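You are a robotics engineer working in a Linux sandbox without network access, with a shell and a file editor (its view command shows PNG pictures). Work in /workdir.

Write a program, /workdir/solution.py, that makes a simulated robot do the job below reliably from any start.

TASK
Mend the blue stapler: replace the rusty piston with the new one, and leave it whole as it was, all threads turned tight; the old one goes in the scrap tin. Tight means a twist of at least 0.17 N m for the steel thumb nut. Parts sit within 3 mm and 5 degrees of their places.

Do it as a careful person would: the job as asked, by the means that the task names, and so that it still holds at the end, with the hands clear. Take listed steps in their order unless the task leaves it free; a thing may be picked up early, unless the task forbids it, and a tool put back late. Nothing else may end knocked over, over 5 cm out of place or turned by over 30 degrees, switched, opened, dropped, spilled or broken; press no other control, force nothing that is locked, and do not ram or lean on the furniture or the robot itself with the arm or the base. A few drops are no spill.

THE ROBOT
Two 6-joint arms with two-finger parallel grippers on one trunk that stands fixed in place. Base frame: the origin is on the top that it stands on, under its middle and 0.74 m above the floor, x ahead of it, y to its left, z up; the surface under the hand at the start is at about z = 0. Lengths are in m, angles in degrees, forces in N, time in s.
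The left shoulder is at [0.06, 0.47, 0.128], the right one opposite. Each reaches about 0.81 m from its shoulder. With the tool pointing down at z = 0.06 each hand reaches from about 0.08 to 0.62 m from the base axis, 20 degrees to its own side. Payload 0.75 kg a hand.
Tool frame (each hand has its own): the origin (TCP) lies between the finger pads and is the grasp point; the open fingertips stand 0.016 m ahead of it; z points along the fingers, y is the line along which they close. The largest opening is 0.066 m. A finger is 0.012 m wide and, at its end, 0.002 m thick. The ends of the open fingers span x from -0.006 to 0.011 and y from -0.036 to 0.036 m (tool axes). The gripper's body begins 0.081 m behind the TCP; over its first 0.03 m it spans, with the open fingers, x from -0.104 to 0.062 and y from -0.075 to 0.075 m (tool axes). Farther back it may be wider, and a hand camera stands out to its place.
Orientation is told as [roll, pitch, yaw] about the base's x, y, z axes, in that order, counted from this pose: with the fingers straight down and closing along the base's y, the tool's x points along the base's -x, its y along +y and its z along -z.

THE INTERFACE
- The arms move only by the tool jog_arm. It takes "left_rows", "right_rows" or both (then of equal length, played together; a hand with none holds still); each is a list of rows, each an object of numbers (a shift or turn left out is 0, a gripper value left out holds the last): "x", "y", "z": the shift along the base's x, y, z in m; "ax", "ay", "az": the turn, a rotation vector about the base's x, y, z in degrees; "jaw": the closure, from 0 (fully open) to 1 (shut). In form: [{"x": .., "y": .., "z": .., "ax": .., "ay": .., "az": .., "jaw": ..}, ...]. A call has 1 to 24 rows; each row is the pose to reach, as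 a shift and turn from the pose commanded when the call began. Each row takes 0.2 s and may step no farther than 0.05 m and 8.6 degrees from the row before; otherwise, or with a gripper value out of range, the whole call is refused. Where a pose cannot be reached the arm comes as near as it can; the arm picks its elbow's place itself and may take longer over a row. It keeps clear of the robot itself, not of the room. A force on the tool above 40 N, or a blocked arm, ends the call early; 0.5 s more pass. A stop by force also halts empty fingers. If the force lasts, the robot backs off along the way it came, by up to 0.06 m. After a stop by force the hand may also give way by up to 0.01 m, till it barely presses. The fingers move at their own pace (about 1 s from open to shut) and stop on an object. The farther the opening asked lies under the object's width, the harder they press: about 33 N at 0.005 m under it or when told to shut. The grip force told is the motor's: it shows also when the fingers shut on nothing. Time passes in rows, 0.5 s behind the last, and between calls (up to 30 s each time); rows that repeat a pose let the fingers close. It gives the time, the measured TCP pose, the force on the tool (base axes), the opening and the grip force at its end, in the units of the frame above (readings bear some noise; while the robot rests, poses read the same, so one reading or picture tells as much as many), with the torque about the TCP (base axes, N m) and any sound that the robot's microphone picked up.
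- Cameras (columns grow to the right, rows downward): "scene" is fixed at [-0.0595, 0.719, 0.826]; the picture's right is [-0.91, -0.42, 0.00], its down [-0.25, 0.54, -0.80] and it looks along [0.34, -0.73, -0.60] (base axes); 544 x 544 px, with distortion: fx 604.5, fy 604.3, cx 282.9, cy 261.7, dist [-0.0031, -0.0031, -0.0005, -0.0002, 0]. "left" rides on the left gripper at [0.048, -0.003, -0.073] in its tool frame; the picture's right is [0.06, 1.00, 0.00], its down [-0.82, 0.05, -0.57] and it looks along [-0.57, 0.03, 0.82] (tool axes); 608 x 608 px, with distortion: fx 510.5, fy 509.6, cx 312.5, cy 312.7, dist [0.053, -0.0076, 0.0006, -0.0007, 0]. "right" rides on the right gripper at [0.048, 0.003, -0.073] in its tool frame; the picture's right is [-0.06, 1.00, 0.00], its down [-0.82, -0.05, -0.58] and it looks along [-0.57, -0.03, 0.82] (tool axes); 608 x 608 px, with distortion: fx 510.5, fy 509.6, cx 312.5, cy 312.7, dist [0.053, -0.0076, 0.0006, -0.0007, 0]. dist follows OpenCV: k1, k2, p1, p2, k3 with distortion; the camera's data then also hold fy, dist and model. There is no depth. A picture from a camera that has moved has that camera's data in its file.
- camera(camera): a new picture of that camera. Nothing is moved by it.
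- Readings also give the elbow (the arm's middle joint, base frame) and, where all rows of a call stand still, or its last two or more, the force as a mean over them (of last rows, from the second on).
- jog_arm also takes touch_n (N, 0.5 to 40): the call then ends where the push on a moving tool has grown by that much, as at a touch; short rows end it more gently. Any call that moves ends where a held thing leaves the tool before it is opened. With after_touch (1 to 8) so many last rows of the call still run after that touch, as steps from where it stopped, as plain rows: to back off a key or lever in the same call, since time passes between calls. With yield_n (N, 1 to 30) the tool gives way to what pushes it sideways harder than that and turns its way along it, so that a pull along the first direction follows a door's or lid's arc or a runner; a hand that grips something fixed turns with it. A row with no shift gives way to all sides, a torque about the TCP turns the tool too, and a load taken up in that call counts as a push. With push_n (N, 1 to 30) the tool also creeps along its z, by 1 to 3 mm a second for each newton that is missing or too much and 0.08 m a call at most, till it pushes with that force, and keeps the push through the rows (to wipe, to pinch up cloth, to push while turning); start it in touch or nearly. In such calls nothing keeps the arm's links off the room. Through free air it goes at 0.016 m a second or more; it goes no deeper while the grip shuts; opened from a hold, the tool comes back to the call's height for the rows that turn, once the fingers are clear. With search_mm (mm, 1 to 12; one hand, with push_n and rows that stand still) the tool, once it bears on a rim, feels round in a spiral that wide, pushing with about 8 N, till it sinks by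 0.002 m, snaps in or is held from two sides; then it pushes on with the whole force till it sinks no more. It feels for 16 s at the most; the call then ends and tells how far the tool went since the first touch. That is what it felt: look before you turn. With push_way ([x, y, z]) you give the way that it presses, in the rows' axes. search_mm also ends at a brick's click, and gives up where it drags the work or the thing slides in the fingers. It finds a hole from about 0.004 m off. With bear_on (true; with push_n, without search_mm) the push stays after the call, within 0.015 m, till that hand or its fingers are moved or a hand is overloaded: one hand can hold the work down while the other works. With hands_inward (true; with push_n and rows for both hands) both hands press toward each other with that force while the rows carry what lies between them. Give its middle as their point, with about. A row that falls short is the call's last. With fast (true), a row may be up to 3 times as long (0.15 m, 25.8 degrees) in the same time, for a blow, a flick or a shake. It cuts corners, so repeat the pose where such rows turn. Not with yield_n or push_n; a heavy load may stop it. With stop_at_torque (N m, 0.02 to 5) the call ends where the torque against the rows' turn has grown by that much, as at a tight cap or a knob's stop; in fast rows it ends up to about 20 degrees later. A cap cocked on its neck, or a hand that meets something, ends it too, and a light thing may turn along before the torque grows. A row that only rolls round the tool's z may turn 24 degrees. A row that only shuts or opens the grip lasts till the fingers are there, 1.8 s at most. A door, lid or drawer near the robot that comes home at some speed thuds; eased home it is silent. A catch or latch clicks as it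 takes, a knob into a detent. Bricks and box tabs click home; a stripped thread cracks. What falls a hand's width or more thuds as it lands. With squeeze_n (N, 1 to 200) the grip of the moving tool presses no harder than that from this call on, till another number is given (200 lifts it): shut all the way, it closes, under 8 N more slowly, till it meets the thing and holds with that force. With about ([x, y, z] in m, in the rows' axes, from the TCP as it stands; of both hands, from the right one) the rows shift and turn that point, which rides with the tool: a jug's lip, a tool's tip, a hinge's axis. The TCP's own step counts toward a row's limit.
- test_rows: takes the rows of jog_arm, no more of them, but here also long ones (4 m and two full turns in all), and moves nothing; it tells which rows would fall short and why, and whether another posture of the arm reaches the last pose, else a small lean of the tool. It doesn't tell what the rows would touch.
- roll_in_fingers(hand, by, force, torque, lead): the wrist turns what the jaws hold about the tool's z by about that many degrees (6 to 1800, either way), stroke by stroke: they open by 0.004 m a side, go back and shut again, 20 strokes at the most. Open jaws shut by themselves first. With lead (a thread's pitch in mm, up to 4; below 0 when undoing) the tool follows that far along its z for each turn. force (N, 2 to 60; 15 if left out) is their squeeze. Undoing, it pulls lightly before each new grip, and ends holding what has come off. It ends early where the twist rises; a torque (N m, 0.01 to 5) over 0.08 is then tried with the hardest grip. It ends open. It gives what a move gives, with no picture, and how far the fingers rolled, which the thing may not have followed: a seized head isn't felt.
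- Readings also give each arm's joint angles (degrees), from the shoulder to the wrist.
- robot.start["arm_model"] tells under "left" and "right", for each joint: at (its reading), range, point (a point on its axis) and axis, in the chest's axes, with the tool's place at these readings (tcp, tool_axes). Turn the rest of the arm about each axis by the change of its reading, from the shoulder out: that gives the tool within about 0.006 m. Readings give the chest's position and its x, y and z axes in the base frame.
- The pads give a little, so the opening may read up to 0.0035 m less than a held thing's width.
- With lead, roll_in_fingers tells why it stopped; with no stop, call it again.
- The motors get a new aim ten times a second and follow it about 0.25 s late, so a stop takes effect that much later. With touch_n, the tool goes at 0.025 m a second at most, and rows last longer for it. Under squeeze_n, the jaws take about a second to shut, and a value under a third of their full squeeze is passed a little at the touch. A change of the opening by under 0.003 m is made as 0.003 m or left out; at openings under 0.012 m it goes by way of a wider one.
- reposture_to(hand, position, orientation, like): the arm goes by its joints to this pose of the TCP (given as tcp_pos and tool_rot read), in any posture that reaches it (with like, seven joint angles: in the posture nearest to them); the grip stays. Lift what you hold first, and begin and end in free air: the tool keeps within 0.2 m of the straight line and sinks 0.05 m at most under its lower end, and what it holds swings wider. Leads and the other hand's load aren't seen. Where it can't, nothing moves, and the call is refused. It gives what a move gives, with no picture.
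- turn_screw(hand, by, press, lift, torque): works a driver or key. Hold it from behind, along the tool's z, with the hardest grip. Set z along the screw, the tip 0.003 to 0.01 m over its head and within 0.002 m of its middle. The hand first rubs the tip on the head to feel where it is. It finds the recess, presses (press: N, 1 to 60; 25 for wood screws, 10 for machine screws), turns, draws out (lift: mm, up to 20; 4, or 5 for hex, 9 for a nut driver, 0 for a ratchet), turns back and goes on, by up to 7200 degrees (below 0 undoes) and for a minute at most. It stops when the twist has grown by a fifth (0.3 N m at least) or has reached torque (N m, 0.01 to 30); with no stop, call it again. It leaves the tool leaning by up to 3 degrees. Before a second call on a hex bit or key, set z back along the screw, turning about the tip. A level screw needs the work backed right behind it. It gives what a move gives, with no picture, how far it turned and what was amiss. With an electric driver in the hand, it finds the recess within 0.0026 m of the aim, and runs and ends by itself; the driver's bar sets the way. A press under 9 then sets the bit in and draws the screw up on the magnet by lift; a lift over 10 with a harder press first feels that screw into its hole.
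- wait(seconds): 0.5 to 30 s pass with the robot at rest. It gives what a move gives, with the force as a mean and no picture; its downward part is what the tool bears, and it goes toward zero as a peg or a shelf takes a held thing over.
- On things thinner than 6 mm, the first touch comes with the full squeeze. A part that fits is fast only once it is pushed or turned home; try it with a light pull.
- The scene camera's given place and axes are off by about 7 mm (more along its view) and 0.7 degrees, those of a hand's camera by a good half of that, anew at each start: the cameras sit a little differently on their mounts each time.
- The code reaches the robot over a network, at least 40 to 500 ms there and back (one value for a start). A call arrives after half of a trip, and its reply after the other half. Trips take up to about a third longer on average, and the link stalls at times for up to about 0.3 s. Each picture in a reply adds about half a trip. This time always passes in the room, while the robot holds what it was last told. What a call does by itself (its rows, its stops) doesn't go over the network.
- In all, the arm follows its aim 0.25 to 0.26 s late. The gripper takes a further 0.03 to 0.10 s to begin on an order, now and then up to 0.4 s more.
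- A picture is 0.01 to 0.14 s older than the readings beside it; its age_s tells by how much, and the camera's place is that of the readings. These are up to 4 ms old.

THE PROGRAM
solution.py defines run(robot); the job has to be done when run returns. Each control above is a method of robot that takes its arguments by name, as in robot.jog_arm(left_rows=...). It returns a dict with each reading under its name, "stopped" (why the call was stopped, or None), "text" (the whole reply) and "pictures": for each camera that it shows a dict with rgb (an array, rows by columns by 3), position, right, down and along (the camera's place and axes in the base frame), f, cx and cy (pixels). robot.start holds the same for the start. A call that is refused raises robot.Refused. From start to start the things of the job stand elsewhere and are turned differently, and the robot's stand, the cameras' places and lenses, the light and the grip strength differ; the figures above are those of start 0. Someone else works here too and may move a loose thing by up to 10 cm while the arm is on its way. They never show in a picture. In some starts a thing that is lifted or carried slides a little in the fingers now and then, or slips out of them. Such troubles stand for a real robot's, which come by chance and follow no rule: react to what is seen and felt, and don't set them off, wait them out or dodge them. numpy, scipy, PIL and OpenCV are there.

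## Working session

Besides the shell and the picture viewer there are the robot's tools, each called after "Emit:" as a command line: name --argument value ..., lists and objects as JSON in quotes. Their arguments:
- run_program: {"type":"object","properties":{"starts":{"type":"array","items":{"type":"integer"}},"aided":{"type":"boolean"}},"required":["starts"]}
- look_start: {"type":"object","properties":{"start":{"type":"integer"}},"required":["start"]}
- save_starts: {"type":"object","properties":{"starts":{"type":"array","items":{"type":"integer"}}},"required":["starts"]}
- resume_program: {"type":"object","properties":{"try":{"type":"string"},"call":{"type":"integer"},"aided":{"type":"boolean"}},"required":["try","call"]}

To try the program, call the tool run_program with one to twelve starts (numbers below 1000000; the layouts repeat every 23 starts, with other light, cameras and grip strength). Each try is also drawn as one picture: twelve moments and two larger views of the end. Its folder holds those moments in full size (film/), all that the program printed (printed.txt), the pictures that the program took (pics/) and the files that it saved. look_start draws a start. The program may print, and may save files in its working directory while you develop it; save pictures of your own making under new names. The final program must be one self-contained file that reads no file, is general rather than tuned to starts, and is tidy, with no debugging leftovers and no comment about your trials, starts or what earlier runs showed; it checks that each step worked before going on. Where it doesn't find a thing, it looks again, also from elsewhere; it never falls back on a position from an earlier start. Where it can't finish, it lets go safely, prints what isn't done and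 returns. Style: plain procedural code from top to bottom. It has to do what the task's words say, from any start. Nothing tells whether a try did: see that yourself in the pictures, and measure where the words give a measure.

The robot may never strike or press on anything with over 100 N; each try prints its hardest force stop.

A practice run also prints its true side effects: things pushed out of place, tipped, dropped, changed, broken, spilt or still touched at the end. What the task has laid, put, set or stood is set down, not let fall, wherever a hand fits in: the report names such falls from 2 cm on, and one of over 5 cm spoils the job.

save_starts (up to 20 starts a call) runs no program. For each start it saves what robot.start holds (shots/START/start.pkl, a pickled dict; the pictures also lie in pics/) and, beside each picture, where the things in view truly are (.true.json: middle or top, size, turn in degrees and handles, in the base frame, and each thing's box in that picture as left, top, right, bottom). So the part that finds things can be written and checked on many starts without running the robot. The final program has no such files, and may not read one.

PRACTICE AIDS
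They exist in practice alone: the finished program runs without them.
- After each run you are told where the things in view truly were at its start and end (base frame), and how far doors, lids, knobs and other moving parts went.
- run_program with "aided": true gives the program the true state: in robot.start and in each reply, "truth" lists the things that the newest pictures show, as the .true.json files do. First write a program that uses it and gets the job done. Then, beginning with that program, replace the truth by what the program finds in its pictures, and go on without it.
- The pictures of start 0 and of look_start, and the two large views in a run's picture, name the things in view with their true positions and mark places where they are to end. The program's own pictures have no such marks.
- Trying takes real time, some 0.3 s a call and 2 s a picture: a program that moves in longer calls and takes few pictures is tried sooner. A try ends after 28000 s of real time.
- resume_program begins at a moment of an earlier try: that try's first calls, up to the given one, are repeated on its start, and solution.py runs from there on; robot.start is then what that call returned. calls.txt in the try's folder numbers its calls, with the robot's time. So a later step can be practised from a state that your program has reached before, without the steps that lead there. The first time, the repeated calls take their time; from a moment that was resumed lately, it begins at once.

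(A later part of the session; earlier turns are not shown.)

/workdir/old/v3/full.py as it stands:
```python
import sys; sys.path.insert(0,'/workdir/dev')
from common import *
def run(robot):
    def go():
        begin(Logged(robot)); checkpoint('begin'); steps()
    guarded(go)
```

```bash
cd /workdir; ls; ls src; wc -l src/*.py; cat dev/build.py; cat dev/full.py; ls runs | tail -8
```

```text
__pycache__
dev
old
pics
runs
shots
solution.py
src
start0
tmp
tools_mont.py
10_head.py
20_shapes.py
30_match.py
40_arm.py
45_move.py
50_see.py
55_room.py
57_search.py
60_steps.py
   80 src/10_head.py
  154 src/20_shapes.py
  176 src/30_match.py
  115 src/40_arm.py
  188 src/45_move.py
  141 src/50_see.py
   46 src/55_room.py
  115 src/57_search.py
  489 src/60_steps.py
 1504 total
import glob
def source(upto='99'):
    return ''.join(open(f).read() for f in sorted(glob.glob('/workdir/src/*.py')) if f.split('/')[-1][:2]<=upto)
if __name__=='__main__':
    open('/workdir/solution.py','w').write(source().rstrip()+'\n')
import sys; sys.path.insert(0,'/workdir/dev')
from common import *
def run(robot):
    guarded(lambda: core.run(Logged(robot)))
034_start117
034_start118
034_start119
034_start120
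035_start121
035_start122
035_start123
035_start124
```

```bash
cd /workdir; cat src/10_head.py src/20_shapes.py src/30_match.py
```

```text
"""Mend the blue stapler: change its piston and put it together again, with the right arm.

Lengths are in mm and angles in degrees, except where the robot is spoken to.
The hand camera is matched against the edges of the known things. That tells where they
are, and it calibrates the arm's joints and the camera's mount as the work goes on.
"""
import cv2
import numpy as np
from scipy.spatial import ConvexHull
from scipy.spatial.transform import Rotation

S = {}  # all that is known in this run
UP = np.array([0.0, 0.0, 1.0])


class Mishap(Exception):
    """Something went wrong in a step, which may be tried again."""


class Unfinished(Exception):
    """A step cannot be done."""


# ---------------------------------------------------------------- poses

def turn(vector):
    return cv2.Rodrigues(np.radians(np.asarray(vector, float)))[0]


def turn_of(matrix):
    return Rotation.from_matrix(matrix[:3, :3]).as_rotvec(degrees=True)


def pose(place=(0, 0, 0), axes=np.eye(3)):
    matrix = np.eye(4)
    matrix[:3, :3], matrix[:3, 3] = axes, place
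    return matrix


def small(six):
    return pose(six[:3], turn(six[3:]))


def flat(x, y, yaw, z=0.0):
    return pose((x, y, z), turn((0, 0, yaw)))


def inverse(matrix):
    return pose(-matrix[:3, :3].T @ matrix[:3, 3], matrix[:3, :3].T)


def apply(matrix, points):
    return np.asarray(points, float) @ matrix[:3, :3].T + matrix[:3, 3]


def shifted(matrix, shift):
    return pose(matrix[:3, 3] + shift, matrix[:3, :3])


def unit(vectors):
    return vectors / (np.linalg.norm(vectors, axis=-1, keepdims=True) + 1e-12)


def heading(matrix):
    return np.degrees(np.arctan2(matrix[1, 0], matrix[0, 0]))


def tilt(matrix):
    return np.degrees(np.arccos(np.clip(matrix[2, 2], -1, 1)))


def wrapped(angle, period=360.0):
    return (angle + period / 2) % period - period / 2


def tool_axes(yaw, lean=0.0, roll=0.0):
    """Fingers down and closing across the heading yaw, with the wrist leaning back by lean."""
    return turn((0, 0, yaw)) @ turn((0, -lean, 0)) @ turn((roll, 0, 0)) @ np.diag([-1.0, 1.0, -1.0])


# ---------------------------------------------------------------- shapes of the things

def line(a, b, step):
    """Samples along an edge: place, direction and spacing of each."""
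    a, b = np.array(a, float), np.array(b, float)
    length = np.linalg.norm(b - a)
    count = max(int(length / step), 2)
    share = (np.arange(count)[:, None] + 1) / (count + 1)
    return np.c_[a + share * (b - a), np.tile((b - a) / length, (count, 1)), np.full(count, length / count)]


def outline(corners, z, step):
    return np.vstack([line((*a, z), (*b, z), step) for a, b in zip(corners, np.roll(corners, -1, 0))])


def rim(radius, z, middle=(0, 0), step=1.5):
    count = max(int(2 * np.pi * radius / step), 12)
    angle = np.arange(count) * 2 * np.pi / count
    c, s, one = np.cos(angle), np.sin(angle), np.ones(count)
    return np.c_[middle[0] + radius * c, middle[1] + radius * s, z * one, -s, c, 0 * one,
                 2 * np.pi * radius / count * one]


def oblong(x0, x1, y0, y1):
    return np.array([(x0, y0), (x1, y0), (x1, y1), (x0, y1)], float)


def rounded(half_x, half_y, radius):
    angle = np.radians(np.linspace(0, 90, 7))
    quarter = np.c_[half_x + radius * (np.cos(angle) - 1), half_y + radius * (np.sin(angle) - 1)]
    return np.vstack([quarter, quarter[::-1] * (-1, 1), -quarter, quarter[::-1] * (1, -1)])


def block(xs, ys, zs, step):
    """Points that fill a box."""
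    rows = [np.linspace(low, high, int(np.ceil((high - low) / step)) + 1) for low, high in (xs, ys, zs)]
    return np.stack(np.meshgrid(*rows), -1).reshape(-1, 3)


def hull(points):
    """A convex solid: its planes and its corners."""
    found = ConvexHull(points)
    return np.unique(found.equations.round(6), axis=0), np.asarray(points, float)[found.vertices]


def prism(corners, z0, z1):
    return hull([(x, y, z) for x, y in corners for z in (z0, z1)])


def drum(radius, z0, z1, middle=(0, 0)):
    return prism(rim(radius, 0, middle, radius / 2.6)[:, :2], z0, z1)


def shape(edges=(), solids=(), rods=()):
    """Edges to match, solids that hide things, and upright rods (x, y, radius, z0, z1) seen by their flanks."""
    return {"edges": np.vstack([np.zeros((0, 7)), *edges]), "solids": list(solids), "rods": list(rods)}


def turned(*profile):
    """A round part, by the radius and height of each of its rims."""
    walls = [(a, b) for a, b in zip(profile, profile[1:]) if a[1] != b[1]]
    return shape([rim(*corner) for corner in profile],
                 [hull(np.vstack([rim(radius, z, step=radius / 2.6)[:, :3] for radius, z in wall])) for wall in walls],
                 [(0, 0, *a, b[1]) for a, b in walls if a[0] == b[0]])


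BOARD_TOP, BLOCK_TOP, HEAD_TOP, COVER_TOP, STUD_TOP = 12.0, 62.0, 157.0, 181.0, 193.0
STUDS = [(0.0, 34.1), (0.0, -34.1)]
HOLES = [(40.0, -259.0), (40.0, -331.0)]
QUARTER = [(26.0, 25.0), (23.3, 35.0), (16.0, 42.3), (6.0, 45.0)]
HALF = QUARTER + [(-x, y) for x, y in QUARTER[::-1]]
OVAL = np.array(HALF + [(-x, -y) for x, y in HALF])
STOPS = ([oblong(x - 5.7, x + 5.7, y - 9.7, y + 9.7) for x in (-62.5, 62.5) for y in (18.5, -128.5)]
         + [oblong(x - 9.7, x + 9.7, y - 5.7, y + 5.7) for x in (-18.6, 18.6) for y in (62.5, -172.5)])
BOARD_PLAN, BLOCK_PLAN, PLATE_PLAN = oblong(-170, 130, -390, 290), oblong(20, 60, -351, -239), oblong(-54.2, 54.2, -165, 55)

# The board and the stapler have their origin on the table, under the bore; y runs from the handle to the nose.
BOARD = shape(
    [outline(BOARD_PLAN, BOARD_TOP, 10), outline(BLOCK_PLAN, BLOCK_TOP, 3), rim(7.4, BLOCK_TOP, HOLES[1], 3)]
    + [outline(stop, 23.8, 3) for stop in STOPS],
    [prism(BLOCK_PLAN, BOARD_TOP, BLOCK_TOP)])
STAPLER = shape(
    [outline(PLATE_PLAN, 20.7, 6), outline(rounded(25.15, 45.2, 22.3), HEAD_TOP, 2)]
    + [rim(2, STUD_TOP, stud) for stud in STUDS] + [rim(16.25, HEAD_TOP), rim(18.6, HEAD_TOP)],
    [prism(OVAL, 135, HEAD_TOP), drum(26, 65, 135), prism(oblong(-20, 20, -165, 0), 88, 132),
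     prism(oblong(-13, 13, -185, 10), 21, 60), prism(oblong(-11, 11, -160, -130), 60, 90),
     prism(oblong(-8, 8, -195, -165), 102, 118), prism(oblong(-28, 28, -120, -45), 21, 50)]
    + [drum(2.7, HEAD_TOP, STUD_TOP, stud) for stud in STUDS],
    [(*stud, *part) for stud in STUDS for part in ((2.73, 160, 175), (2.9, 180, 190))])
GROUND = shape(solids=[prism(oblong(-600, 600, -700, 700), -20, 0), prism(BOARD_PLAN, 0, BOARD_TOP),
                       prism(PLATE_PLAN, BOARD_TOP, 20.7)] + [prism(stop, BOARD_TOP, 23.8) for stop in STOPS])
LEAFLET = shape(solids=[hull([(x, y, z) for x, z in ((158, 0), (250, 270), (600, 270), (600, 0)) for y in (-700, 700)])])
TRUNK = shape(solids=[drum(55, 0, 700)])

# The loose things have their origin in the middle of their foot. An upright one is matched by its upper edges.
COVER = shape([outline(OVAL, 24, 2), outline(OVAL, 0, 2)], [prism(OVAL, 0, 24)])
VALVE = turned((6.85, 0), (14.7, 0), (16, 7), (19, 7), (19, 19.05), (6.85, 19.05))
NUT = turned((3.3, 0), (7, 0), (7, 4), (11.9, 4), (12.5, 5), (12.5, 13), (11.9, 14.1), (3.3, 14.1))
PISTON = turned((15.5, 44.1), (15.5, 53.2), (5.9, 53.2), (5.9, 84))
BLADE = shape([line((-4.8, y, 0), (4.8, y, 0), 0.7) for y in (-1, 1)]
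              + [line((x, 0, 0), (x, 0, 42), 1.5) for x in (-5.5, 5.5)], [prism(oblong(-5.3, 5.3, -1, 1), 0, 44)])
TIN = shape([outline(rounded(49.5, 69.5, 7), 25, 4)],
            [prism(oblong(-50, 50, -70, 70), 0, 4)] + [prism(oblong(x - 2, x + 2, -70, 70), 0, 24) for x in (-48, 48)]
            + [prism(oblong(-50, 50, y - 2, y + 2), 0, 24) for y in (-68, 68)])
UPRIGHT_COVER = shape([outline(OVAL, 24, 2)], [prism(OVAL * 1.03, 0, 24)])
UPRIGHT_VALVE = shape([rim(18.85, 19.05), rim(6.7, 19.05)], [drum(19.3, 6, 19)])
UPRIGHT_NUT = shape([rim(11.9, 14.1), rim(3.25, 14.1)], [drum(12.3, 4, 14)])
UPRIGHT_PISTON = shape([rim(15.55, 53.2), rim(5, 84.1, step=1)], [drum(15.5, 44, 53), drum(5.9, 53, 83.5)],
                       [(0, 0, 5.93, 56, 82)])

# For each loose thing: its two shapes, the height of its middle, and the pitches at which it comes to rest.
NUTS, PISTONS = ("near nut", "far nut"), ("old piston", "new piston")
LOOSE = {name: dict(zip(("upright", "whole", "middle", "rests"), row)) for names, *row in (
    (NUTS, UPRIGHT_NUT, NUT, 9, (0, 90, 180)),
    (["cover"], UPRIGHT_COVER, COVER, 12, (0,)),
    (["valve"], UPRIGHT_VALVE, VALVE, 13, (0, 90, 180)),
    (PISTONS, UPRIGHT_PISTON, PISTON, 72, (0, 108)),
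    (["tin"], TIN, TIN, 12, (0,))) for name in names}

# For each part: where its foot sits, the height of its foot when it first meets what guides it there,
# how far over its foot the fingertips take it, and its width there, with the opening and squeeze for it.
PARTS = {name: dict(zip(("seat", "entry", "tips", "width", "opening", "squeeze"), row)) for name, *row in (
    ("near nut", (*STUDS[1], COVER_TOP), STUD_TOP, 4.5, 24.3, 34, 20),
    ("far nut", (*STUDS[0], COVER_TOP), STUD_TOP, 4.5, 24.3, 34, 20),
    ("cover", (0, 0, HEAD_TOP), STUD_TOP, 8, 51.5, 66, 25),
    ("valve", (0, 0, 150), 174, 9.5, 37.2, 50, 20),
    ("old piston", (0, 0, 90), 132, 70, 10.4, 24, 200),
    ("new piston", (0, 0, 90), 132, 71.5, 10.4, 22, 200))}
THREAD = 6.0  # how far a nut rises till it is free; one turn is one mm


def finger_shape(side):
    """One finger of the shut hand, in the tool's frame."""
    mirror = np.array([1, side, 1])
    back, front = np.array([-1.6, 0, 16.3]), np.array([8.0, 0.1, 16.5])
    edges = [line(a * mirror, b * mirror, 2) for a, b in
             ((back, front), (back, np.array([-23.9, 6.3, -45])), (np.array([8.6, 2.4, 15]), np.array([16.4, 20.6, -25])))]
    body = np.array([(-2.2, -0.4, 16.8), (8.5, -0.4, 16.8), (-2.2, 2.5, 16.8), (9, 2.8, 16.8),
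                     (-14, -0.4, -60), (30, -0.4, -60), (-14, 16, -60), (32, 16, -60)])
    slide = np.array([(x, y, z) for x in (-14, 18) for y in (3, 70) for z in (-70, -38)])
    return shape(edges), shape(solids=[hull(body * mirror), hull(slide * mirror)])


FINGER_EDGES, FINGER_BODIES = zip(finger_shape(-1), finger_shape(1))

# Points all over a finger of the shut hand, and over the gripper's rail, bracket, camera and wrist.
FINGER_POINTS = np.vstack([
    block((-2 - 0.42 * k, 8.5 + 0.28 * k), (0, 2.5 + 0.5 * k), (16.5 - k, 16.5 - k), 4 + k / 8)
    for k in (0, 4, 8, 12, 17, 22, 28, 35, 43, 52, 62, 72, 82)])
BODY_POINTS = np.vstack([block(*ranges, 14) for ranges in (
    ((-35, 45), (-75, 75), (-111, -70)), ((-104, -35), (-28, 28), (-140, -95)),
    ((34, 66), (-22, 22), (-111, -56)), ((-35, 35), (-35, 35), (-240, -111)))])


# ---------------------------------------------------------------- matching shapes to a picture

def camera_pose(picture):
    axes = Rotation.from_matrix(np.array([picture["right"], picture["down"], picture["along"]]).T).as_matrix()
    return pose(1000 * np.array(picture["position"]), axes)


def pixels(picture, points):
    """Where points given in the camera's frame show in its picture."""
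    x, y = np.moveaxis(points[..., :2] / np.maximum(points[..., 2:], 1.0), -1, 0)
    k1, k2, p1, p2, k3 = picture.get("dist", np.zeros(5))
    r2 = np.minimum(x * x + y * y, 2.0)
    bulge = 1 + r2 * (k1 + r2 * (k2 + r2 * k3))
    u = x * bulge + 2 * p1 * x * y + p2 * (r2 + 2 * x * x)
    v = y * bulge + 2 * p2 * x * y + p1 * (r2 + 2 * y * y)
    return np.stack([picture["cx"] + picture["f"] * u, picture["cy"] + picture.get("fy", picture["f"]) * v], -1)


def inside(picture, spots, margin=5):
    height, width = picture["rgb"].shape[:2]
    return ((spots > margin) & (spots < np.array([width, height]) - 1 - margin)).all(-1)


def read_at(image, spots):
    grid = spots.reshape(-1, 2).astype(np.float32)
    count = len(grid)
    grid = np.resize(grid, (count // 1024 + 1, 1024, 2))
    values = cv2.remap(image, grid, None, cv2.INTER_LINEAR, borderMode=cv2.BORDER_REPLICATE)
    return values.reshape(-1, *image.shape[2:])[:count].reshape(spots.shape[:-1] + image.shape[2:])


def last_cover(points, things):
    """The share of the way from each point to the origin at which the last thing is left; 0 where there is none."""
    covered = np.zeros(len(points))
    for form, place in things:
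        back = inverse(place)
        local, eye = apply(back, points), back[:3, 3]
        for planes, _ in form["solids"]:
            at_point = local @ planes[:, :3].T + planes[:, 3] + 0.4
            rise = planes[:, :3] @ eye + planes[:, 3] + 0.4 - at_point
            cut = -at_point / np.where(np.abs(rise) < 1e-9, 1e-9, rise)
            enters = np.where(rise <= -1e-9, cut, 0).max(1).clip(0)
            leaves = np.where(rise > -1e-9, cut, 1).min(1).clip(max=1)
            covered = np.maximum(covered, leaves * (enters < leaves))
    return covered


def edges_seen(form, place):
    """A shape's edges together with the flanks of its rods as the camera sees them."""
    edges, eye = [form["edges"]], inverse(place)[:3, 3]
    for x, y, radius, z0, z1 in form["rods"]:
        away = np.hypot(eye[0] - x, eye[1] - y)
        if away > 1.5 * radius:
            for side in (-1, 1):
                angle = np.arctan2(eye[1] - y, eye[0] - x) + side * np.arccos(radius / away)
                foot = (x + radius * np.cos(angle), y + radius * np.sin(angle))
                edges.append(line((*foot, z0), (*foot, z1), 1.5))
    return np.vstack(edges)


def samples(picture, forms, places, blockers):
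    """The edge samples in view: whose they are, their own place, pixel, normal and weight."""
    edges = [edges_seen(form, place) for form, place in zip(forms, places)]
    owner = np.concatenate([np.full(len(e), i) for i, e in enumerate(edges)])
    points = np.vstack([apply(place, e[:, :3]) for e, place in zip(edges, places)])
    along = np.vstack([e[:, 3:6] @ place[:3, :3].T for e, place in zip(edges, places)])
    edges = np.vstack(edges)
    spots = pixels(picture, points)
    along = (pixels(picture, points + 0.1 * along) - spots) * 10 * edges[:, 6:]
    keep = (points[:, 2] > 20) & inside(picture, spots)
    keep[keep] = last_cover(points[keep], list(zip(forms, places)) + blockers) == 0
    normal = unit(along[keep])[:, ::-1] * (-1, 1)
    weight = np.minimum(np.linalg.norm(along[keep], axis=1) / 8, 1)
    return owner[keep], edges[keep, :3], spots[keep], normal, weight


def edge_maps(picture):
    """For each of eight directions, how far each pixel is from an edge of that direction."""
    if "maps" not in picture:
        soft = cv2.GaussianBlur(np.sqrt(picture["rgb"].astype(np.float32) + 12) * 22, (0, 0), 1.3)
        gx, gy = cv2.Sobel(soft, cv2.CV_32F, 1, 0), cv2.Sobel(soft, cv2.CV_32F, 0, 1)
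        found = cv2.Canny(gx.astype(np.int16), gy.astype(np.int16), 11, 22, L2gradient=True) > 0
        angle = np.degrees(np.arctan2(2 * (gx * gy).sum(2), (gx * gx - gy * gy).sum(2))) / 2
        picture["maps"] = np.array([
            cv2.distanceTransform(np.uint8(~(found & (np.abs(wrapped(angle - 22.5 * k, 180)) < 19))), cv2.DIST_L2, 3)
            for k in range(8)])
    return picture["maps"]


def closeness(picture, spots, normal, width):
    """From 0 to 1: how near each spot is to an edge that runs its way."""
    maps = edge_maps(picture)
    way = np.round(np.degrees(np.arctan2(normal[..., 1], normal[..., 0])) / 22.5).astype(int) % 8
    column = np.round(spots[..., 0]).astype(int).clip(0, maps.shape[2] - 1)
    row = np.round(spots[..., 1]).astype(int).clip(0, maps.shape[1] - 1)
    near = 1 / (1 + (maps[way, row, column] / width) ** 2)
    return np.where(inside(picture, spots, 0), near, 0.25)


def rough_step(picture, spots, normal, weight, slope):
    """Search, in units of the uncertainty, for the step that lays most samples on edges."""
    some = slice(None, None, len(spots) // 220 + 1)
    spots, normal, weight, slope = spots[some], normal[some], weight[some], slope[some]
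    _, size, ways = np.linalg.svd(slope.reshape(-1, slope.shape[2]), full_matrices=False)
    size = size / np.sqrt(len(spots))
    ways, size = ways[size > 0.5], size[size > 0.5]
    if not len(size) or size[0] < 1.3:
        return np.zeros(slope.shape[2])
    moves = (slope @ ways.T).reshape(-1, len(size)).T
    random = np.random.default_rng(0)
    tries = random.normal(size=(int(np.clip(150 * size[0], 600, 5000)), len(size))) * 1.3
    tries[0] = 0
    width = np.clip(size[0] / 4, 2, 8)
    for _ in range(7):
        near = closeness(picture, spots + (tries @ moves).reshape(len(tries), -1, 2), normal, width)
        score = near @ weight / weight.sum() - 0.004 * (tries ** 2).sum(1)
        best = tries[np.argsort(-score)[:40]]
        scatter = random.normal(size=(15 * len(best), len(size))) * np.minimum(0.7 * width / size, 0.6)
        tries = np.vstack([best, np.repeat(best, 15, 0) + scatter])
        width = max(0.7 * width, 1.5)
    return best[0] @ ways


def edge_offsets(picture, spots, normal, reach):
    """How far along its normal each sample is from the picture's edge, and whether there is one."""
    if "soft" not in picture:
        picture["soft"] = cv2.GaussianBlur(picture["rgb"].astype(np.float32), (0, 0), 0.8)
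    steps = np.arange(-reach - 1, reach + 1.1, 0.5)
    along = normal[:, ::-1] * (-1, 1)
    across = spots[:, None] + steps[:, None] * normal[:, None]
    colours = sum(read_at(picture["soft"], across + k * along[:, None]) for k in (-2, 0, 2)) / 3
    rise = np.linalg.norm(colours[:, 2:] - colours[:, :-2], axis=2)
    before, at, after, steps = rise[:, :-2], rise[:, 1:-1], rise[:, 2:], steps[2:-2]
    peak = (at >= before) & (at >= after) & (at > 1.5 + 0.012 * colours[:, 2:-2].mean(2))
    merit = peak * np.sqrt(at) * np.exp(-(steps / reach) ** 2)
    pick = np.arange(len(spots)), merit.argmax(1)
    bend = np.minimum(before[pick] - 2 * at[pick] + after[pick], -1e-6)
    return steps[pick[1]] + 0.25 * (before[pick] - after[pick]) / bend, peak[pick]


def match(picture, forms, places_at, mean, spread, blockers=(), rough=True, noise=1.5):
    """Adjust numbers (mean, with the covariance spread) till the shapes at places_at(numbers) fit the picture.

    Gives the numbers, their new covariance, and for each shape the share of its edges that fit and their amount.
    """
    values, vectors = np.linalg.eigh(spread)
    root = vectors * np.sqrt(values.clip(1e-12))
    step, certainty = np.zeros(len(mean)), np.eye(len(mean))
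    for reach in ([0, 0] if rough else []) + [4, 3, 2.5, 2, 2]:
        places = places_at(mean + root @ step)
        owner, points, spots, normal, weight = samples(picture, forms, places, list(blockers))
        if len(spots) < 8:
            return mean, spread, np.zeros(len(forms)), np.zeros(len(forms))
        slope = np.zeros((len(spots), 2, len(mean)))
        for k in range(len(mean)):
            nudged = np.array(places_at(mean + root @ step + 1e-3 * root[:, k]))[owner]
            moved = np.einsum("nij,nj->ni", nudged[:, :3, :3], points) + nudged[:, :3, 3]
            slope[:, :, k] = (pixels(picture, moved) - spots) / 1e-3
        if reach == 0:
            scale = 0.3 if step.any() else 1.0
            step = step + scale * rough_step(picture, spots, normal, weight, scale * slope)
            continue
        offset, found = edge_offsets(picture, spots, normal, reach)
        slope = np.einsum("ni,nik->nk", normal, slope)
        change = np.zeros(len(mean))
        for _ in range(4):
            miss = offset - slope @ change
            trust = found * weight / (1 + (miss / (0.4 * reach)) ** 2) / noise ** 2
            certainty = np.eye(len(mean)) + slope.T @ (slope * trust[:, None])
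            change = np.linalg.solve(certainty, slope.T @ (trust * offset) - step)
        step = step + change
    amount = np.bincount(owner, weight, len(forms))
    fitting = np.bincount(owner, weight * (found & (np.abs(miss) < 1.2)), len(forms))
    return mean + root @ step, root @ np.linalg.solve(certainty, root.T), fitting / (amount + 1e-9), amount
```

```bash
cd /workdir; cat src/40_arm.py src/45_move.py src/50_see.py
```

```text
# ---------------------------------------------------------------- the arm's geometry

JOINTS = [0, 1, 3, 4, 5, 6]
# The calibration: joint zeros, camera mount, what those two miss nearby, the board,
# the stapler's play on it, and how far each part is off its seat (x, y, yaw, z).
ZEROS, MOUNT, NEARBY, PLACE, PLAY = (slice(a, b) for a, b in ((0, 6), (6, 12), (12, 18), (18, 21), (21, 24)))
OFF = {name: slice(24 + 4 * k, 28 + 4 * k) for k, name in enumerate(PARTS)}
DOUBT = np.array([1.2, 0.7, 0.7, 2.2, 1.0, 2.5, 3, 3, 7, 0.5, 0.5, 0.5, 0.7, 0.7, 0.7, 0.15, 0.15, 0.15,
                  12, 12, 1.2, 0.3, 0.3, 0.15] + 2 * [0.05, 0.05, 0, 0.05] + 4 * [0.2, 0.2, 0.3, 0.05])


def learn_arm(start):
    model = start["arm_model"]["right"]
    chest = pose(1000 * np.array(start["chest position"]), np.array(start["chest axes"]).T)
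    S["rest"] = np.array(model["at"])[JOINTS]
    S["limits"] = np.array(model["range"])[JOINTS]
    S["pivots"] = apply(chest, 1000 * np.array(model["point"])[JOINTS])
    S["axes"] = unit(np.array(model["axis"])[JOINTS] @ chest[:3, :3].T)
    axes = Rotation.from_matrix(chest[:3, :3] @ np.array(model["tool_axes"]).T).as_matrix()
    S["tool"] = pose(apply(chest, 1000 * np.array(model["tcp"])), axes)
    S["mount"] = inverse(S["tool"]) @ camera_pose(start["pictures"]["right"])
    S["x"], S["spread"] = np.zeros(len(DOUBT)), np.diag(DOUBT ** 2)
    S["q"] = S["aim"] = S["rest"].copy()
    S["seen from"] = S["tool"]
    S["width"] = 1000 * start["right_width"]


def chain(q):
    """The tool's pose at these joint angles, with each joint's pivot and axis."""
    link, pivots, axes = np.eye(4), [], []
    for pivot, axis, angle in zip(S["pivots"], S["axes"], q - S["rest"]):
        pivots.append(apply(link, pivot))
        axes.append(link[:3, :3] @ axis)
        about = turn(axis * angle)
        link = link @ pose(pivot - about @ pivot, about)
    return link @ S["tool"], np.array(pivots), np.array(axes)


def angles_for(goal, q):
    """The joint angles near q that bring the tool to a pose, and by how much they miss it."""
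    change = np.zeros(6)
    for _ in range(40):
        q = q + change
        tool, pivots, axes = chain(q)
        error = np.r_[goal[:3, 3] - tool[:3, 3], 3 * turn_of(goal @ inverse(tool))]
        if np.linalg.norm(error) < 0.002:
            break
        slope = np.c_[np.radians(np.cross(axes, tool[:3, 3] - pivots)), 3 * axes].T
        change = np.linalg.solve(slope.T @ slope + 0.002 * np.eye(6), slope.T @ error)
        change *= min(1, 20 / np.abs(change).max())
    return q, np.linalg.norm(error)


def hand(x=None, q=None):
    """Where the tool truly is."""
    x = S["x"] if x is None else x
    tool = chain((S["q"] if q is None else q) + x[ZEROS])[0]
    return pose(tool[:3, 3] + x[NEARBY][:3], turn(x[NEARBY][3:]) @ tool[:3, :3])


def readings_for(goal, q=None):
    """The joint readings at which the tool truly has this pose, and by how much they miss it."""
    x = S["x"]
    goal = pose(goal[:3, 3] - x[NEARBY][:3], turn(-x[NEARBY][3:]) @ goal[:3, :3])
    q, miss = angles_for(goal, (S["q"] if q is None else q) + x[ZEROS])
    return q - x[ZEROS], miss


def lens(x=None):
    """The hand camera's true pose in the tool's frame."""
    return S["mount"] @ small((S["x"] if x is None else x)[MOUNT])


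def board(x=None):
    return flat(*(S["x"] if x is None else x)[PLACE])


def stapler(x=None):
    return board(x) @ flat(*(S["x"] if x is None else x)[PLAY])


def toward(place):
    """The heading from the shoulder to a place."""
    way = np.array(place) - S["pivots"][1]
    return np.degrees(np.arctan2(way[1], way[0]))


def seated(name, x=None):
    """A part's pose on the stapler. A nut counts as turned so that the hand comes straight from the shoulder."""
    place = stapler(x) @ pose(PARTS[name]["seat"]) @ flat(*(S["x"] if x is None else x)[OFF[name]])
    return pose(place[:3, 3], turn((0, 0, toward(place[:3, 3]) - 90))) if name in NUTS else place


def proud(name):
    """How far a part on the stapler stands above its seat."""
    return S["x"][OFF[name]][3]


def loosen(part, doubt):
    """Allow for a change in a part of the calibration."""
    S["spread"][part, part] += np.diag(np.square(doubt))


def forget(name, height, doubt):
    """Begin anew with a part's place on the stapler."""
    S["x"][OFF[name]] = 0, 0, 0, height
    S["spread"][OFF[name], :] = S["spread"][:, OFF[name]] = 0
    loosen(OFF[name], doubt)


def fingers(x=None):
    """The poses of the two fingers in the camera's frame."""
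    return [inverse(lens(x)) @ pose((0, side * S["width"] / 2, 0)) for side in (-1, 1)]


# ---------------------------------------------------------------- moving

# A joint comes to rest short of its aim by what it gives under the load and by its friction.
GIVE = np.array([0.0, -1.3, -0.3, 0.0, 0.0, 0.0])
DRAG = np.array([0.13, 0.95, 0.3, 0.1, 0.15, 0.17])
READY = np.array([55.0, 15.0, 70.0, 0.0, 95.0, 0.0])  # a posture with the hand over the board
EASY = np.array([[-20, -100, 28, -100, 18, -160], [83, 68, 170, 100, 120, 160]])  # the joint angles to keep within
ROW = ("x", "y", "z", "ax", "ay", "az")
TIP = 16.5  # from the grasp point to the fingertips
HOVER = 35.0  # how far short of a loose part the hand stops to look at it


def note(reply):
    """Take in the readings of a reply, and make sure that a held part is still there."""
    axes = Rotation.from_euler("xyz", reply["right_tool_rot"], degrees=True).as_matrix() @ tool_axes(0)
    read = pose(1000 * np.array(reply["right_tcp_pos"]), axes)
    S["q"] = angles_for(read, np.array(reply["right_joint angles"])[JOINTS])[0]
    S["width"] = 1000 * reply["right_width"]
    S["twist"] = -np.array(reply["right_ft_torque"]) @ axes[:, 2]
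    short = "out of reach" in reply["text"] or np.linalg.norm((commanded() - read)[:3, 3]) > 35
    if reply["stopped"] or short:
        S["aim"], S["unsure"] = S["q"].copy(), True
    if S["held"] and (S["width"] < PARTS[S["held"]]["width"] - 6 or "left the tool" in (reply["stopped"] or "")):
        name, S["held"], S["aim"], S["unsure"] = S["held"], None, S["q"] + S["give"], True
        raise Mishap(f"the {name} slipped out of the fingers")
    if short and not reply["stopped"]:
        raise Mishap("the arm fell short of its aim")
    return reply


def commanded():
    return chain(S["aim"])[0]


def restate():
    """Tell the robot its aim outright, where it is not sure that both have the same one."""
    if S["unsure"]:
        aim, S["unsure"] = commanded(), False
        angles = Rotation.from_matrix(aim[:3, :3] @ tool_axes(0)).as_euler("xyz", degrees=True)
        note(S["robot"].reposture_to(hand="right", position=(aim[:3, 3] / 1000).tolist(), orientation=angles.tolist(),
                                     like=np.insert(S["q"], 2, 0).tolist()))


def between(start, end, step=30.0, angle=7.0):
    """Evenly spaced poses on the straight way to end."""
    shift, about = end[:3, 3] - start[:3, 3], turn_of(end @ inverse(start))
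    count = int(max(np.linalg.norm(shift) / step, np.linalg.norm(about) / angle)) + 1
    return [pose(start[:3, 3] + shift * k / count, turn(about * k / count) @ start[:3, :3]) for k in range(1, count + 1)]


def jog(poses, opening=None, **options):
    """One call through poses as the motors read them, with the jaws at an opening."""
    start = commanded()
    steps = [np.r_[(p[:3, 3] - start[:3, 3]) / 1000, turn_of(p @ inverse(start))] for p in poses]
    rows = [dict(zip(ROW, step.tolist())) for step in steps]
    if opening is not None:
        rows = [dict(row, jaw=float(np.clip(1 - opening / 66, 0, 1))) for row in rows]
    reply = S["robot"].jog_arm(right_rows=rows, **options)
    for p in poses:
        S["aim"] = angles_for(p, S["aim"])[0]
    return note(reply)


def play(poses, opening=None, **options):
    """Go through poses in as many rows and calls as it takes, unless something stops the arm."""
    poses = [p for a, b in zip([commanded()] + poses, poses) for p in between(a, b, 45, 8)]
    for first in range(0, len(poses), 24):
        reply = jog(poses[first:first + 24], opening, **options)
        if reply["stopped"]:
            break
    return reply


def jaws(opening, **options):
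    return jog([commanded()], opening, **options)


def pause(seconds=0.5):
    return note(S["robot"].wait(seconds=seconds))


def allowed(q):
    return ((q > S["limits"][:, 0] + 1) & (q < S["limits"][:, 1] - 1)).all()


def angles_along(goal):
    """The joint readings for a goal and the way that each joint turns last when going straight there."""
    q, way = S["q"], np.zeros(6)
    for place in between(hand(), goal):
        before, (q, miss) = q, readings_for(place, q)
        way = np.clip(way + (q - before) / 0.3, -1, 1)
    if miss > 1 or not allowed(q):
        raise Mishap("a place is out of reach")
    return q, way


def move(goal, opening=None, step=30.0):
    """Go straight to a true pose."""
    restate()
    q, way = angles_along(goal)
    end = chain(q + S["give"] + way * DRAG)[0]
    if play(between(commanded(), end, step) + [end], opening)["stopped"]:
        pause(1)
        raise Mishap("the arm was stopped on its way")


def settle(goal, across=0.9, high=1.5, point=(0, 0, TIP)):
    """Work against the joints' friction till a point of the tool is where a goal puts it."""
    restate()
    for count in range(12):
        error, twist = apply(goal, point) - apply(hand(), point), turn_of(goal @ inverse(hand()))
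        ease = max(1, count / 5)
        if np.hypot(*error[:2]) < ease * across and abs(error[2]) < ease * high and np.linalg.norm(twist) < ease * 1.6:
            return
        tool, pivots, axes = chain(S["q"])
        slope = np.c_[np.radians(np.cross(axes, apply(tool, point) - pivots)), axes].T
        weight = np.array([1, 1, 0.5 / high, 0.7, 0.7, 0.7])
        cost = np.array([0.1, 0.1 if abs(error[2]) > high else 30, 0.4, 0.2, 0.1, 0.1])
        slope = slope * weight[:, None]
        need = np.linalg.solve(slope.T @ slope + np.diag(cost ** 2), slope.T @ (weight * np.r_[error, twist]))
        way, wanted = np.clip(need / 0.08, -1, 1), S["q"] + need
        play(2 * [chain(wanted + S["give"] + way * DRAG)[0]])
        S["give"] = S["give"] + np.clip(wanted - S["q"], -0.5, 0.5) * np.array([0.3, 0.8, 0.25, 0.3, 0.25, 0.3])
        S["give"] = np.clip(S["give"], GIVE - DRAG - 0.4, GIVE + DRAG + 0.4)


def roll(by, rise=0.0, step=23.0, **options):
    """Turn the tool about its own axis, while the hand rises a little."""
    start, count = commanded(), int(abs(by) / step) + 1
    steps = np.outer(np.arange(1, count + 1) / count, np.r_[0, 0, rise / 1000, start[:3, 2] * by])
    reply = S["robot"].jog_arm(right_rows=[dict(zip(ROW, step.tolist())) for step in steps], **options)
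    S["aim"] = angles_for(shifted(start @ flat(0, 0, by), rise * UP), S["aim"] + by * np.eye(6)[5])[0]
    return note(reply)


def circle(radius, point):
    """Swing a point of the tool once round a small level circle, by the two joints that do that most exactly."""
    tool, pivots, axes = chain(S["q"])
    slope = np.radians(np.cross(axes, apply(tool, point) - pivots)).T[:2] * (1, 0, 0, 0, 1, 0)
    ring = rim(radius, 0, step=radius)[:, :2] @ np.linalg.pinv(slope).T
    play([chain(S["aim"] + change)[0] for change in ring] + [commanded()])


def tipped(place, axes):
    """The tool's pose with its fingertips at a place."""
    return pose(np.array(place) - TIP * axes[:, 2], axes)


def tips(tool):
    return apply(tool, (0, 0, TIP))


def easy(goal):
    """Whether the arm reaches a pose clear of the trunk, with its elbow and wrist well bent."""
    q, miss = readings_for(goal, READY)
    return miss < 0.1 and (q > EASY[0]).all() and (q < EASY[1]).all() and allowed(q)


def eased(goal):
    """A pose, leaned about the fingertips as little as it takes to reach it with ease."""
    axis = turn((0, 0, toward(tips(goal)))) @ (0, -1, 0)
    for lean in range(50):
        leaned = tipped(tips(goal), turn(lean * axis) @ goal[:3, :3])
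        if easy(leaned):
            return leaned
    raise Mishap("a place is out of reach")


def aloft(tool):
    """A pose, raised till the hand and its load clear the stapler."""
    level = 272 if S["held"] in PISTONS else 222
    return eased(shifted(tool, (level - tips(tool)[2]) * UP)) if tips(tool)[2] < level - 8 else tool


def travel(goal, opening=None):
    """Go to a pose by way of a height that clears the stapler."""
    swing = np.linalg.norm(turn_of(goal @ inverse(hand())))
    if np.linalg.norm((tips(goal) - tips(hand()))[:2]) > 12 or swing > 25:
        if tips(aloft(hand()))[2] > tips(hand())[2]:
            move(aloft(hand()))
        if swing > 75:
            restate()
            roll(readings_for(aloft(goal), READY)[0][5] - S["aim"][5])
        if aloft(goal) is not goal:
            move(aloft(goal))
    move(goal, opening)


# ---------------------------------------------------------------- seeing

def plan_view(picture, camera, z, xs, ys):
    """The picture laid onto the plane at height z: colours and whether they are in view; rows run along x."""
    points = np.stack(np.broadcast_arrays(xs[:, None], ys[None, :], z), -1)
    local = apply(inverse(camera), points)
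    spots = pixels(picture, local)
    return read_at(picture["rgb"].astype(np.float32), spots), inside(picture, spots, 1) & (local[..., 2] > 20)


def within(points, corners, margin=0.0):
    return ((points >= corners.min(0) - margin) & (points <= corners.max(0) + margin)).all(-1)


def find_board(picture, camera):
    """Place and heading of the brown board with the dark stapler on it, or None."""
    step, half = 6.0, 76
    xs, ys = np.arange(-400, 1100, step), np.arange(-950, 950, step)
    colours, seen = plan_view(picture, camera, BOARD_TOP, xs, ys)
    warmth = (colours[..., 0] - colours[..., 2]) / (colours.sum(-1) + 30)
    brown = np.float32(np.clip((warmth - 0.04) / 0.1, -1, 1) * seen)
    grid = np.stack(np.meshgrid(*2 * [step * np.arange(-half, half + 1)], indexing="ij"), -1)
    best = (0.3, None)
    for yaw in np.arange(-180, 180, 2.0):
        local = grid @ turn((0, 0, yaw))[:2, :2]
        pattern = 2.0 * within(local, BOARD_PLAN) - within(local, BOARD_PLAN, 40) - 3.0 * within(local, PLATE_PLAN)
        score = cv2.matchTemplate(brown, np.float32(pattern / np.abs(pattern).sum()), cv2.TM_CCORR)
        row, column = np.unravel_index(score.argmax(), score.shape)
        if score.max() > best[0]:
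            best = (score.max(), np.array([xs[row + half], ys[column + half], yaw]))
    if best[1] is None:
        return None
    return match(picture, [BOARD, STAPLER], lambda n: 2 * [inverse(camera @ small(n[3:])) @ flat(*n[:3])],
                 np.r_[best[1], np.zeros(6)], np.diag(np.array([9, 9, 1.5, 4, 4, 6, 0.4, 0.4, 0.4]) ** 2))[0][:3]


def snapshot():
    """A picture of the hand camera with the arm at rest. What was known of the nearby error fades with the way gone."""
    pause()
    picture = S["robot"].camera(camera="right")["pictures"]["right"]
    drift()
    return picture


def drift():
    way = inverse(S["seen from"]) @ chain(S["q"])[0]
    kept = np.ones(len(DOUBT))
    kept[NEARBY] = np.exp(-np.linalg.norm(way[:3, 3]) / 150 - np.linalg.norm(turn_of(way)) / 40 - 0.02)
    S["x"], S["seen from"] = S["x"] * kept, chain(S["q"])[0]
    S["spread"] = S["spread"] * np.outer(kept, kept) + np.diag((1 - kept ** 2) * DOUBT ** 2)


def eye(x=None):
    """What takes places in the base frame to the hand camera's frame."""
    return inverse(hand(x) @ lens(x))


def fixtures(x=None):
    """The things whose places belong to the calibration, by name, as shapes with their poses."""
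    found = {"board": (BOARD, board(x)), "stapler": (STAPLER, stapler(x))}
    return found | {name: (LOOSE[name]["upright"], seated(name, x)) for name in S["on"]}


def screens():
    """The fingers and what they hold, as they hide things from the hand camera."""
    held = [(LOOSE[S["held"]]["whole"], inverse(lens()) @ S["in hand"])] if S["held"] else []
    return list(zip(FINGER_BODIES, fingers())) + held


def fit_fingers(picture):
    S["x"], S["spread"], share, _ = match(picture, FINGER_EDGES, fingers, S["x"], S["spread"])
    return share.min() > 0.5


def fit_fixtures(picture):
    """Improve the calibration by a picture, and note which things were seen where they should be."""
    def places_at(x):
        view = eye(x)
        return [view @ place for _, place in fixtures(x).values()]

    forms = [form for form, _ in fixtures().values()]
    x, spread, share, amount = match(picture, forms, places_at, S["x"], S["spread"], screens())
    S["seen"] = []
    if amount.sum() > 20 and share @ amount > 0.5 * amount.sum():
        S["x"], S["spread"] = x, spread
        S["seen"] = [name for name, a, b in zip(fixtures(), share, amount) if a > 0.55 and b > 8]


def form_of(name, view):
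    """The shape to match for a loose thing that has this pose in the camera's frame."""
    return LOOSE[name]["upright" if unit(inverse(view)[:3, 3])[2] > 0.6 else "whole"]


def nudged(place, pivot, six):
    """A pose, shifted and turned about a pivot."""
    return pose(pivot) @ small(six) @ pose(-np.asarray(pivot)) @ place


def fit_held(picture):
    """Find out how the held part lies in the fingers; it may have slid along them or turned about their pads."""
    def places_at(numbers):
        return [inverse(lens()) @ nudged(S["in hand"], (0, 0, 10), numbers)]

    form = form_of(S["held"], places_at(np.zeros(6))[0])
    for doubt in 1, 3:
        spread = np.diag(np.square([2 * doubt, 0.5, 2 * doubt, 0.7, 4 * doubt, 1]))
        numbers, _, share, _ = match(picture, [form], places_at, np.zeros(6), spread, screens()[:2])
        if share[0] > (0.6 if doubt == 1 else 0.5):
            S["in hand"] = lens() @ places_at(numbers)[0]
            S["seen"].append(S["held"])
            return


def fit_blade(picture):
    """Find out by the end of its blade how the held piston is turned about its own axis."""
    def places_at(numbers):
        return 2 * [inverse(lens()) @ S["in hand"] @ nudged(np.eye(4), (0, 0, 53), numbers)]

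    spread, best = np.diag(np.square([0.3, 0.3, 0.3, 1, 1, 8])), (0.65, np.zeros(6))
    for spin in range(-90, 90, 15):
        numbers = spin * np.eye(6)[5]
        for rough in True, False:
            numbers, _, share, amount = match(picture, [BLADE, UPRIGHT_PISTON], places_at, numbers, spread,
                                              screens()[:2] + [(STAPLER, eye() @ stapler())], rough, 0.7)
        merit = share[0] - min(abs(numbers[5]) / 100, 0.1)
        if amount[0] > 6 and share[1] > 0.6 and merit > best[0]:
            best = (merit, numbers)
    S["in hand"] = lens() @ places_at(best[1])[0]


def look(blade=False):
    """Take a picture and bring the calibration and the held part's place up to date."""
    picture = snapshot()
    fit_fixtures(picture)
    if S["held"]:
        fit_held(picture)
    if S["held"] == "new piston" and blade:
        fit_blade(picture)
    return picture
```

```bash
cd /workdir; cat src/55_room.py src/57_search.py
```

```text
# ---------------------------------------------------------------- room for the hand

def surroundings(but=None):
    """All that stands about, as shapes with their poses."""
    lying = [(LOOSE[name]["whole"], board() @ place) for name, place in S["lying"].items() if name != but]
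    return list(fixtures().values()) + lying + [(GROUND, board()), (LEAFLET, board()), (TRUNK, np.eye(4))]


def floor(spots, but=None):
    """The height of what lies uppermost at spots on the board."""
    above = inverse(board() @ pose((0, 0, 1e5)))
    points = np.c_[spots[:, :2], np.full(len(spots), -1e5 - 10)]
    return (1e5 + 10) * last_cover(points, [(form, above @ place) for form, place in surroundings(but)]) - 9.6


def gap(points, things):
    """How far the points keep from the things."""
    return min((apply(inverse(place), points) @ planes[:, :3].T + planes[:, 3]).max(1).min()
               for form, place in things for planes, _ in form["solids"])


def finger_points(opening):
    return np.vstack([(FINGER_POINTS + (0, opening / 2, 0)) * (1, side, 1) for side in (-1, 1)])


def roomy(tool, opening, but=None):
    """Whether the open hand can come down to a pose and rise from it."""
    things = surroundings(but)
    return easy(tool) and all(
        gap(apply(shifted(tool, shift), finger_points(opening)), things) > 0.8
        and gap(apply(shifted(tool, shift), BODY_POINTS), things) > 5
        for shift in [rise * UP - back * tool[:3, 2] for back in (0, HOVER) for rise in (0, 25, 60, 110)])


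def corners_of(name, place):
    forms = [LOOSE[name]["whole"]] + [BLADE] * (name in PISTONS)
    return apply(place, np.vstack([corners for form in forms for _, corners in form["solids"]]))


def resting(name, spot, yaw, pitch):
    """The pose of a thing that rests on a spot."""
    place = pose(axes=turn((0, 0, yaw)) @ turn((pitch, 0, 0)))
    corners = corners_of(name, place)
    return shifted(place, spot - np.r_[(corners.min(0) + corners.max(0))[:2] / 2, corners[:, 2].min()])


# ---------------------------------------------------------------- finding loose things

RESTING, ASKEW = (3, 3, 0.3, 0.3, 0.3, 3), (3, 3, 3, 6, 6, 6)  # the doubts about a loose thing's pose
WORKPLACE = oblong(-240, 150, -400, 300)  # the board and the bare table round it


def in_view(but=None):
    """All that stands about, with its poses in the hand camera's frame."""
    view = eye()
    return [(form, view @ place) for form, place in surroundings(but)]


def fit_loose(picture, name, form, place, doubt):
    """Match a thing near a pose on the board. Gives its pose, the share of its edges that fit and their amount."""
    view, middle = eye() @ board(), apply(place, LOOSE[name]["middle"] * UP)
    numbers, _, share, amount = match(picture, [form], lambda n: [view @ nudged(place, middle, n)],
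                                      np.zeros(6), np.diag(np.square(doubt)), screens() + in_view(name))
    return nudged(place, middle, numbers), share[0] * (amount[0] > 12), amount[0]


def credible(picture, name, place):
    """Whether enough of a thing at a pose shows, by edges that run its way and belong to nothing that is known."""
    own = [LOOSE[name]["whole"]], [eye() @ board() @ place]
    _, _, spots, normal, weight = samples(picture, *own, screens() + in_view(name))
    known = np.vstack([samples(picture, *zip(*in_view(name)), screens())[2], (-99, -99)])
    fresh = np.linalg.norm(spots[:, None] - known, axis=2).min(1) > 4
    return weight @ (fresh * closeness(picture, spots, normal, 1.5)) > 0.4 * samples(picture, *own, [])[4].sum()


def guesses(name, near, radius):
    """The ways in which a lost thing may lie near a spot: an attitude, a patch of places for it and a doubt."""
    half = min(radius, 50)
    for patch in block((half - radius, radius - half), (half - radius, radius - half), (0, 0), 100):
        spots = block((-half, half), (-half, half), (0, 0), 2.5) + patch + near
        spots[:, 2] = floor(spots, name)
        level = (spots[:, 2] < BLOCK_TOP + 1) | (np.abs(spots[:, 2] - 170) < 15) & (name != "tin")
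        spots = spots[level & within(spots[:, :2], WORKPLACE)]
        for pitch in LOOSE[name]["rests"]:
            span = 360 if pitch % 180 else 180 if name in ("cover", "tin") else 1
            for yaw in np.arange(0, span, 6) - 90 * (span > 1):
                yield resting(name, np.zeros(3), yaw, pitch), spots, RESTING
    guides = [(*PARTS[name]["seat"], PARTS[name]["entry"])] if name in PARTS else []
    for x, y, low, high in guides + [(*hole, 20, 20) for hole in HOLES if name == "new piston"]:
        if np.abs(near[:2] - (x, y)).max() < radius + 25:
            yield np.eye(4), block((x, x), (y, y), (low, high), 2), RESTING
            for lean in block((-21, 21), (-21, 21), (0, 0), 7):
                yield pose(axes=turn(lean)), block((x - 9, x + 9), (y - 9, y + 9), (low, high), 3), ASKEW


def finds(picture, name, near, radius):
    """The poses near a spot of the board at which a thing's edges fit a picture, the best first."""
    view, form, middle = eye() @ board(), LOOSE[name]["whole"], LOOSE[name]["middle"] * UP
    options, found = [], []
    for attitude, places, doubt in guesses(name, near, radius):
        places = places[inside(picture, pixels(picture, apply(view, places + apply(attitude, middle))))]
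        if len(places):
            _, points, _, normal, _ = samples(picture, [form], [view @ shifted(attitude, places.mean(0))], [])
            some = slice(None, None, len(points) // 50 + 1)
            spots = pixels(picture, apply(view, apply(attitude, points[some]) + places[:, None]))
            score = closeness(picture, spots, normal[some], 2.5).sum(1) / (len(normal[some]) + 3)
            options += [(score[k], shifted(attitude, places[k]), doubt) for k in np.argsort(-score)[:8]]
    options.sort(key=lambda option: -option[0])
    for _ in range(40):
        if options:
            _, guess, doubt = options[0]
            options = [option for option in options if option[2] != doubt or option[1][:3, 2] @ guess[:3, 2] < 0.9
                       or np.linalg.norm(apply(option[1], middle) - apply(guess, middle)) > 8]
            place, share, amount = fit_loose(picture, name, form, guess, doubt)
            if share > 0.6 and credible(picture, name, place):
                found.append(((share - 0.5) * amount, place))
    return [place for _, place in sorted(found, key=lambda find: -find[0])]


def look_at(spot, yaw, height):
    """Take a picture of a spot on the board, with the fingertips at a height or as little above it as there is room."""
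    target = apply(board(), np.r_[spot[:2], min(floor(spot[None])[0], height - 60)])
    for level in np.arange(max(height, 275 * bool(S["held"])), 340, 30):
        for lean in sorted(range(-30, 35, 5), key=abs):
            tool = tipped(level * UP, board()[:3, :3] @ tool_axes(yaw, lean))
            start, ray = apply(tool @ lens(), (0, 0, 0)), (tool @ lens())[:3, :3] @ (0, -0.15, 1)
            tool = shifted(tool, target - start - ray * (target - start)[2] / ray[2])
            if roomy(tool, 66):
                travel(tool, None if S["held"] else 66)
                return look()
    return look()


def search(name, near):
    """Look for a thing from ever farther round a spot of the board, till a closer look bears a find out."""
    spots = sorted(block((-220, 100), (-380, 220), (0, 0), 120), key=lambda spot: np.linalg.norm((spot - near)[:2]))
    for yaw in 90, 50:
        checked = []
        for spot in [near, *spots]:
            for guess in finds(look_at(spot, yaw, 240), name, spot, 150)[:4]:
                corners = corners_of(name, guess)
                middle, height = corners.mean(0), corners[:, 2].max() + 25 + 1.2 * np.ptp(corners, axis=0).max()
                if all(np.linalg.norm(middle - other) > 15 for other in checked):
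                    checked.append(middle)
                    for place in finds(look_at(middle, yaw - 20, height), name, middle, 24):
                        S["lying"][name] = place
                        return
    raise Unfinished(f"the {name} was not found")


def still_there(picture, name):
    """Whether a loose thing lies where it is thought to; else its place is forgotten."""
    place = S["lying"].pop(name)
    for doubt in RESTING, ASKEW:
        fitted, share, _ = fit_loose(picture, name, form_of(name, eye() @ board() @ place), place, doubt)
        if share > 0.62:
            S["lying"][name] = fitted
            return True
    return False
```

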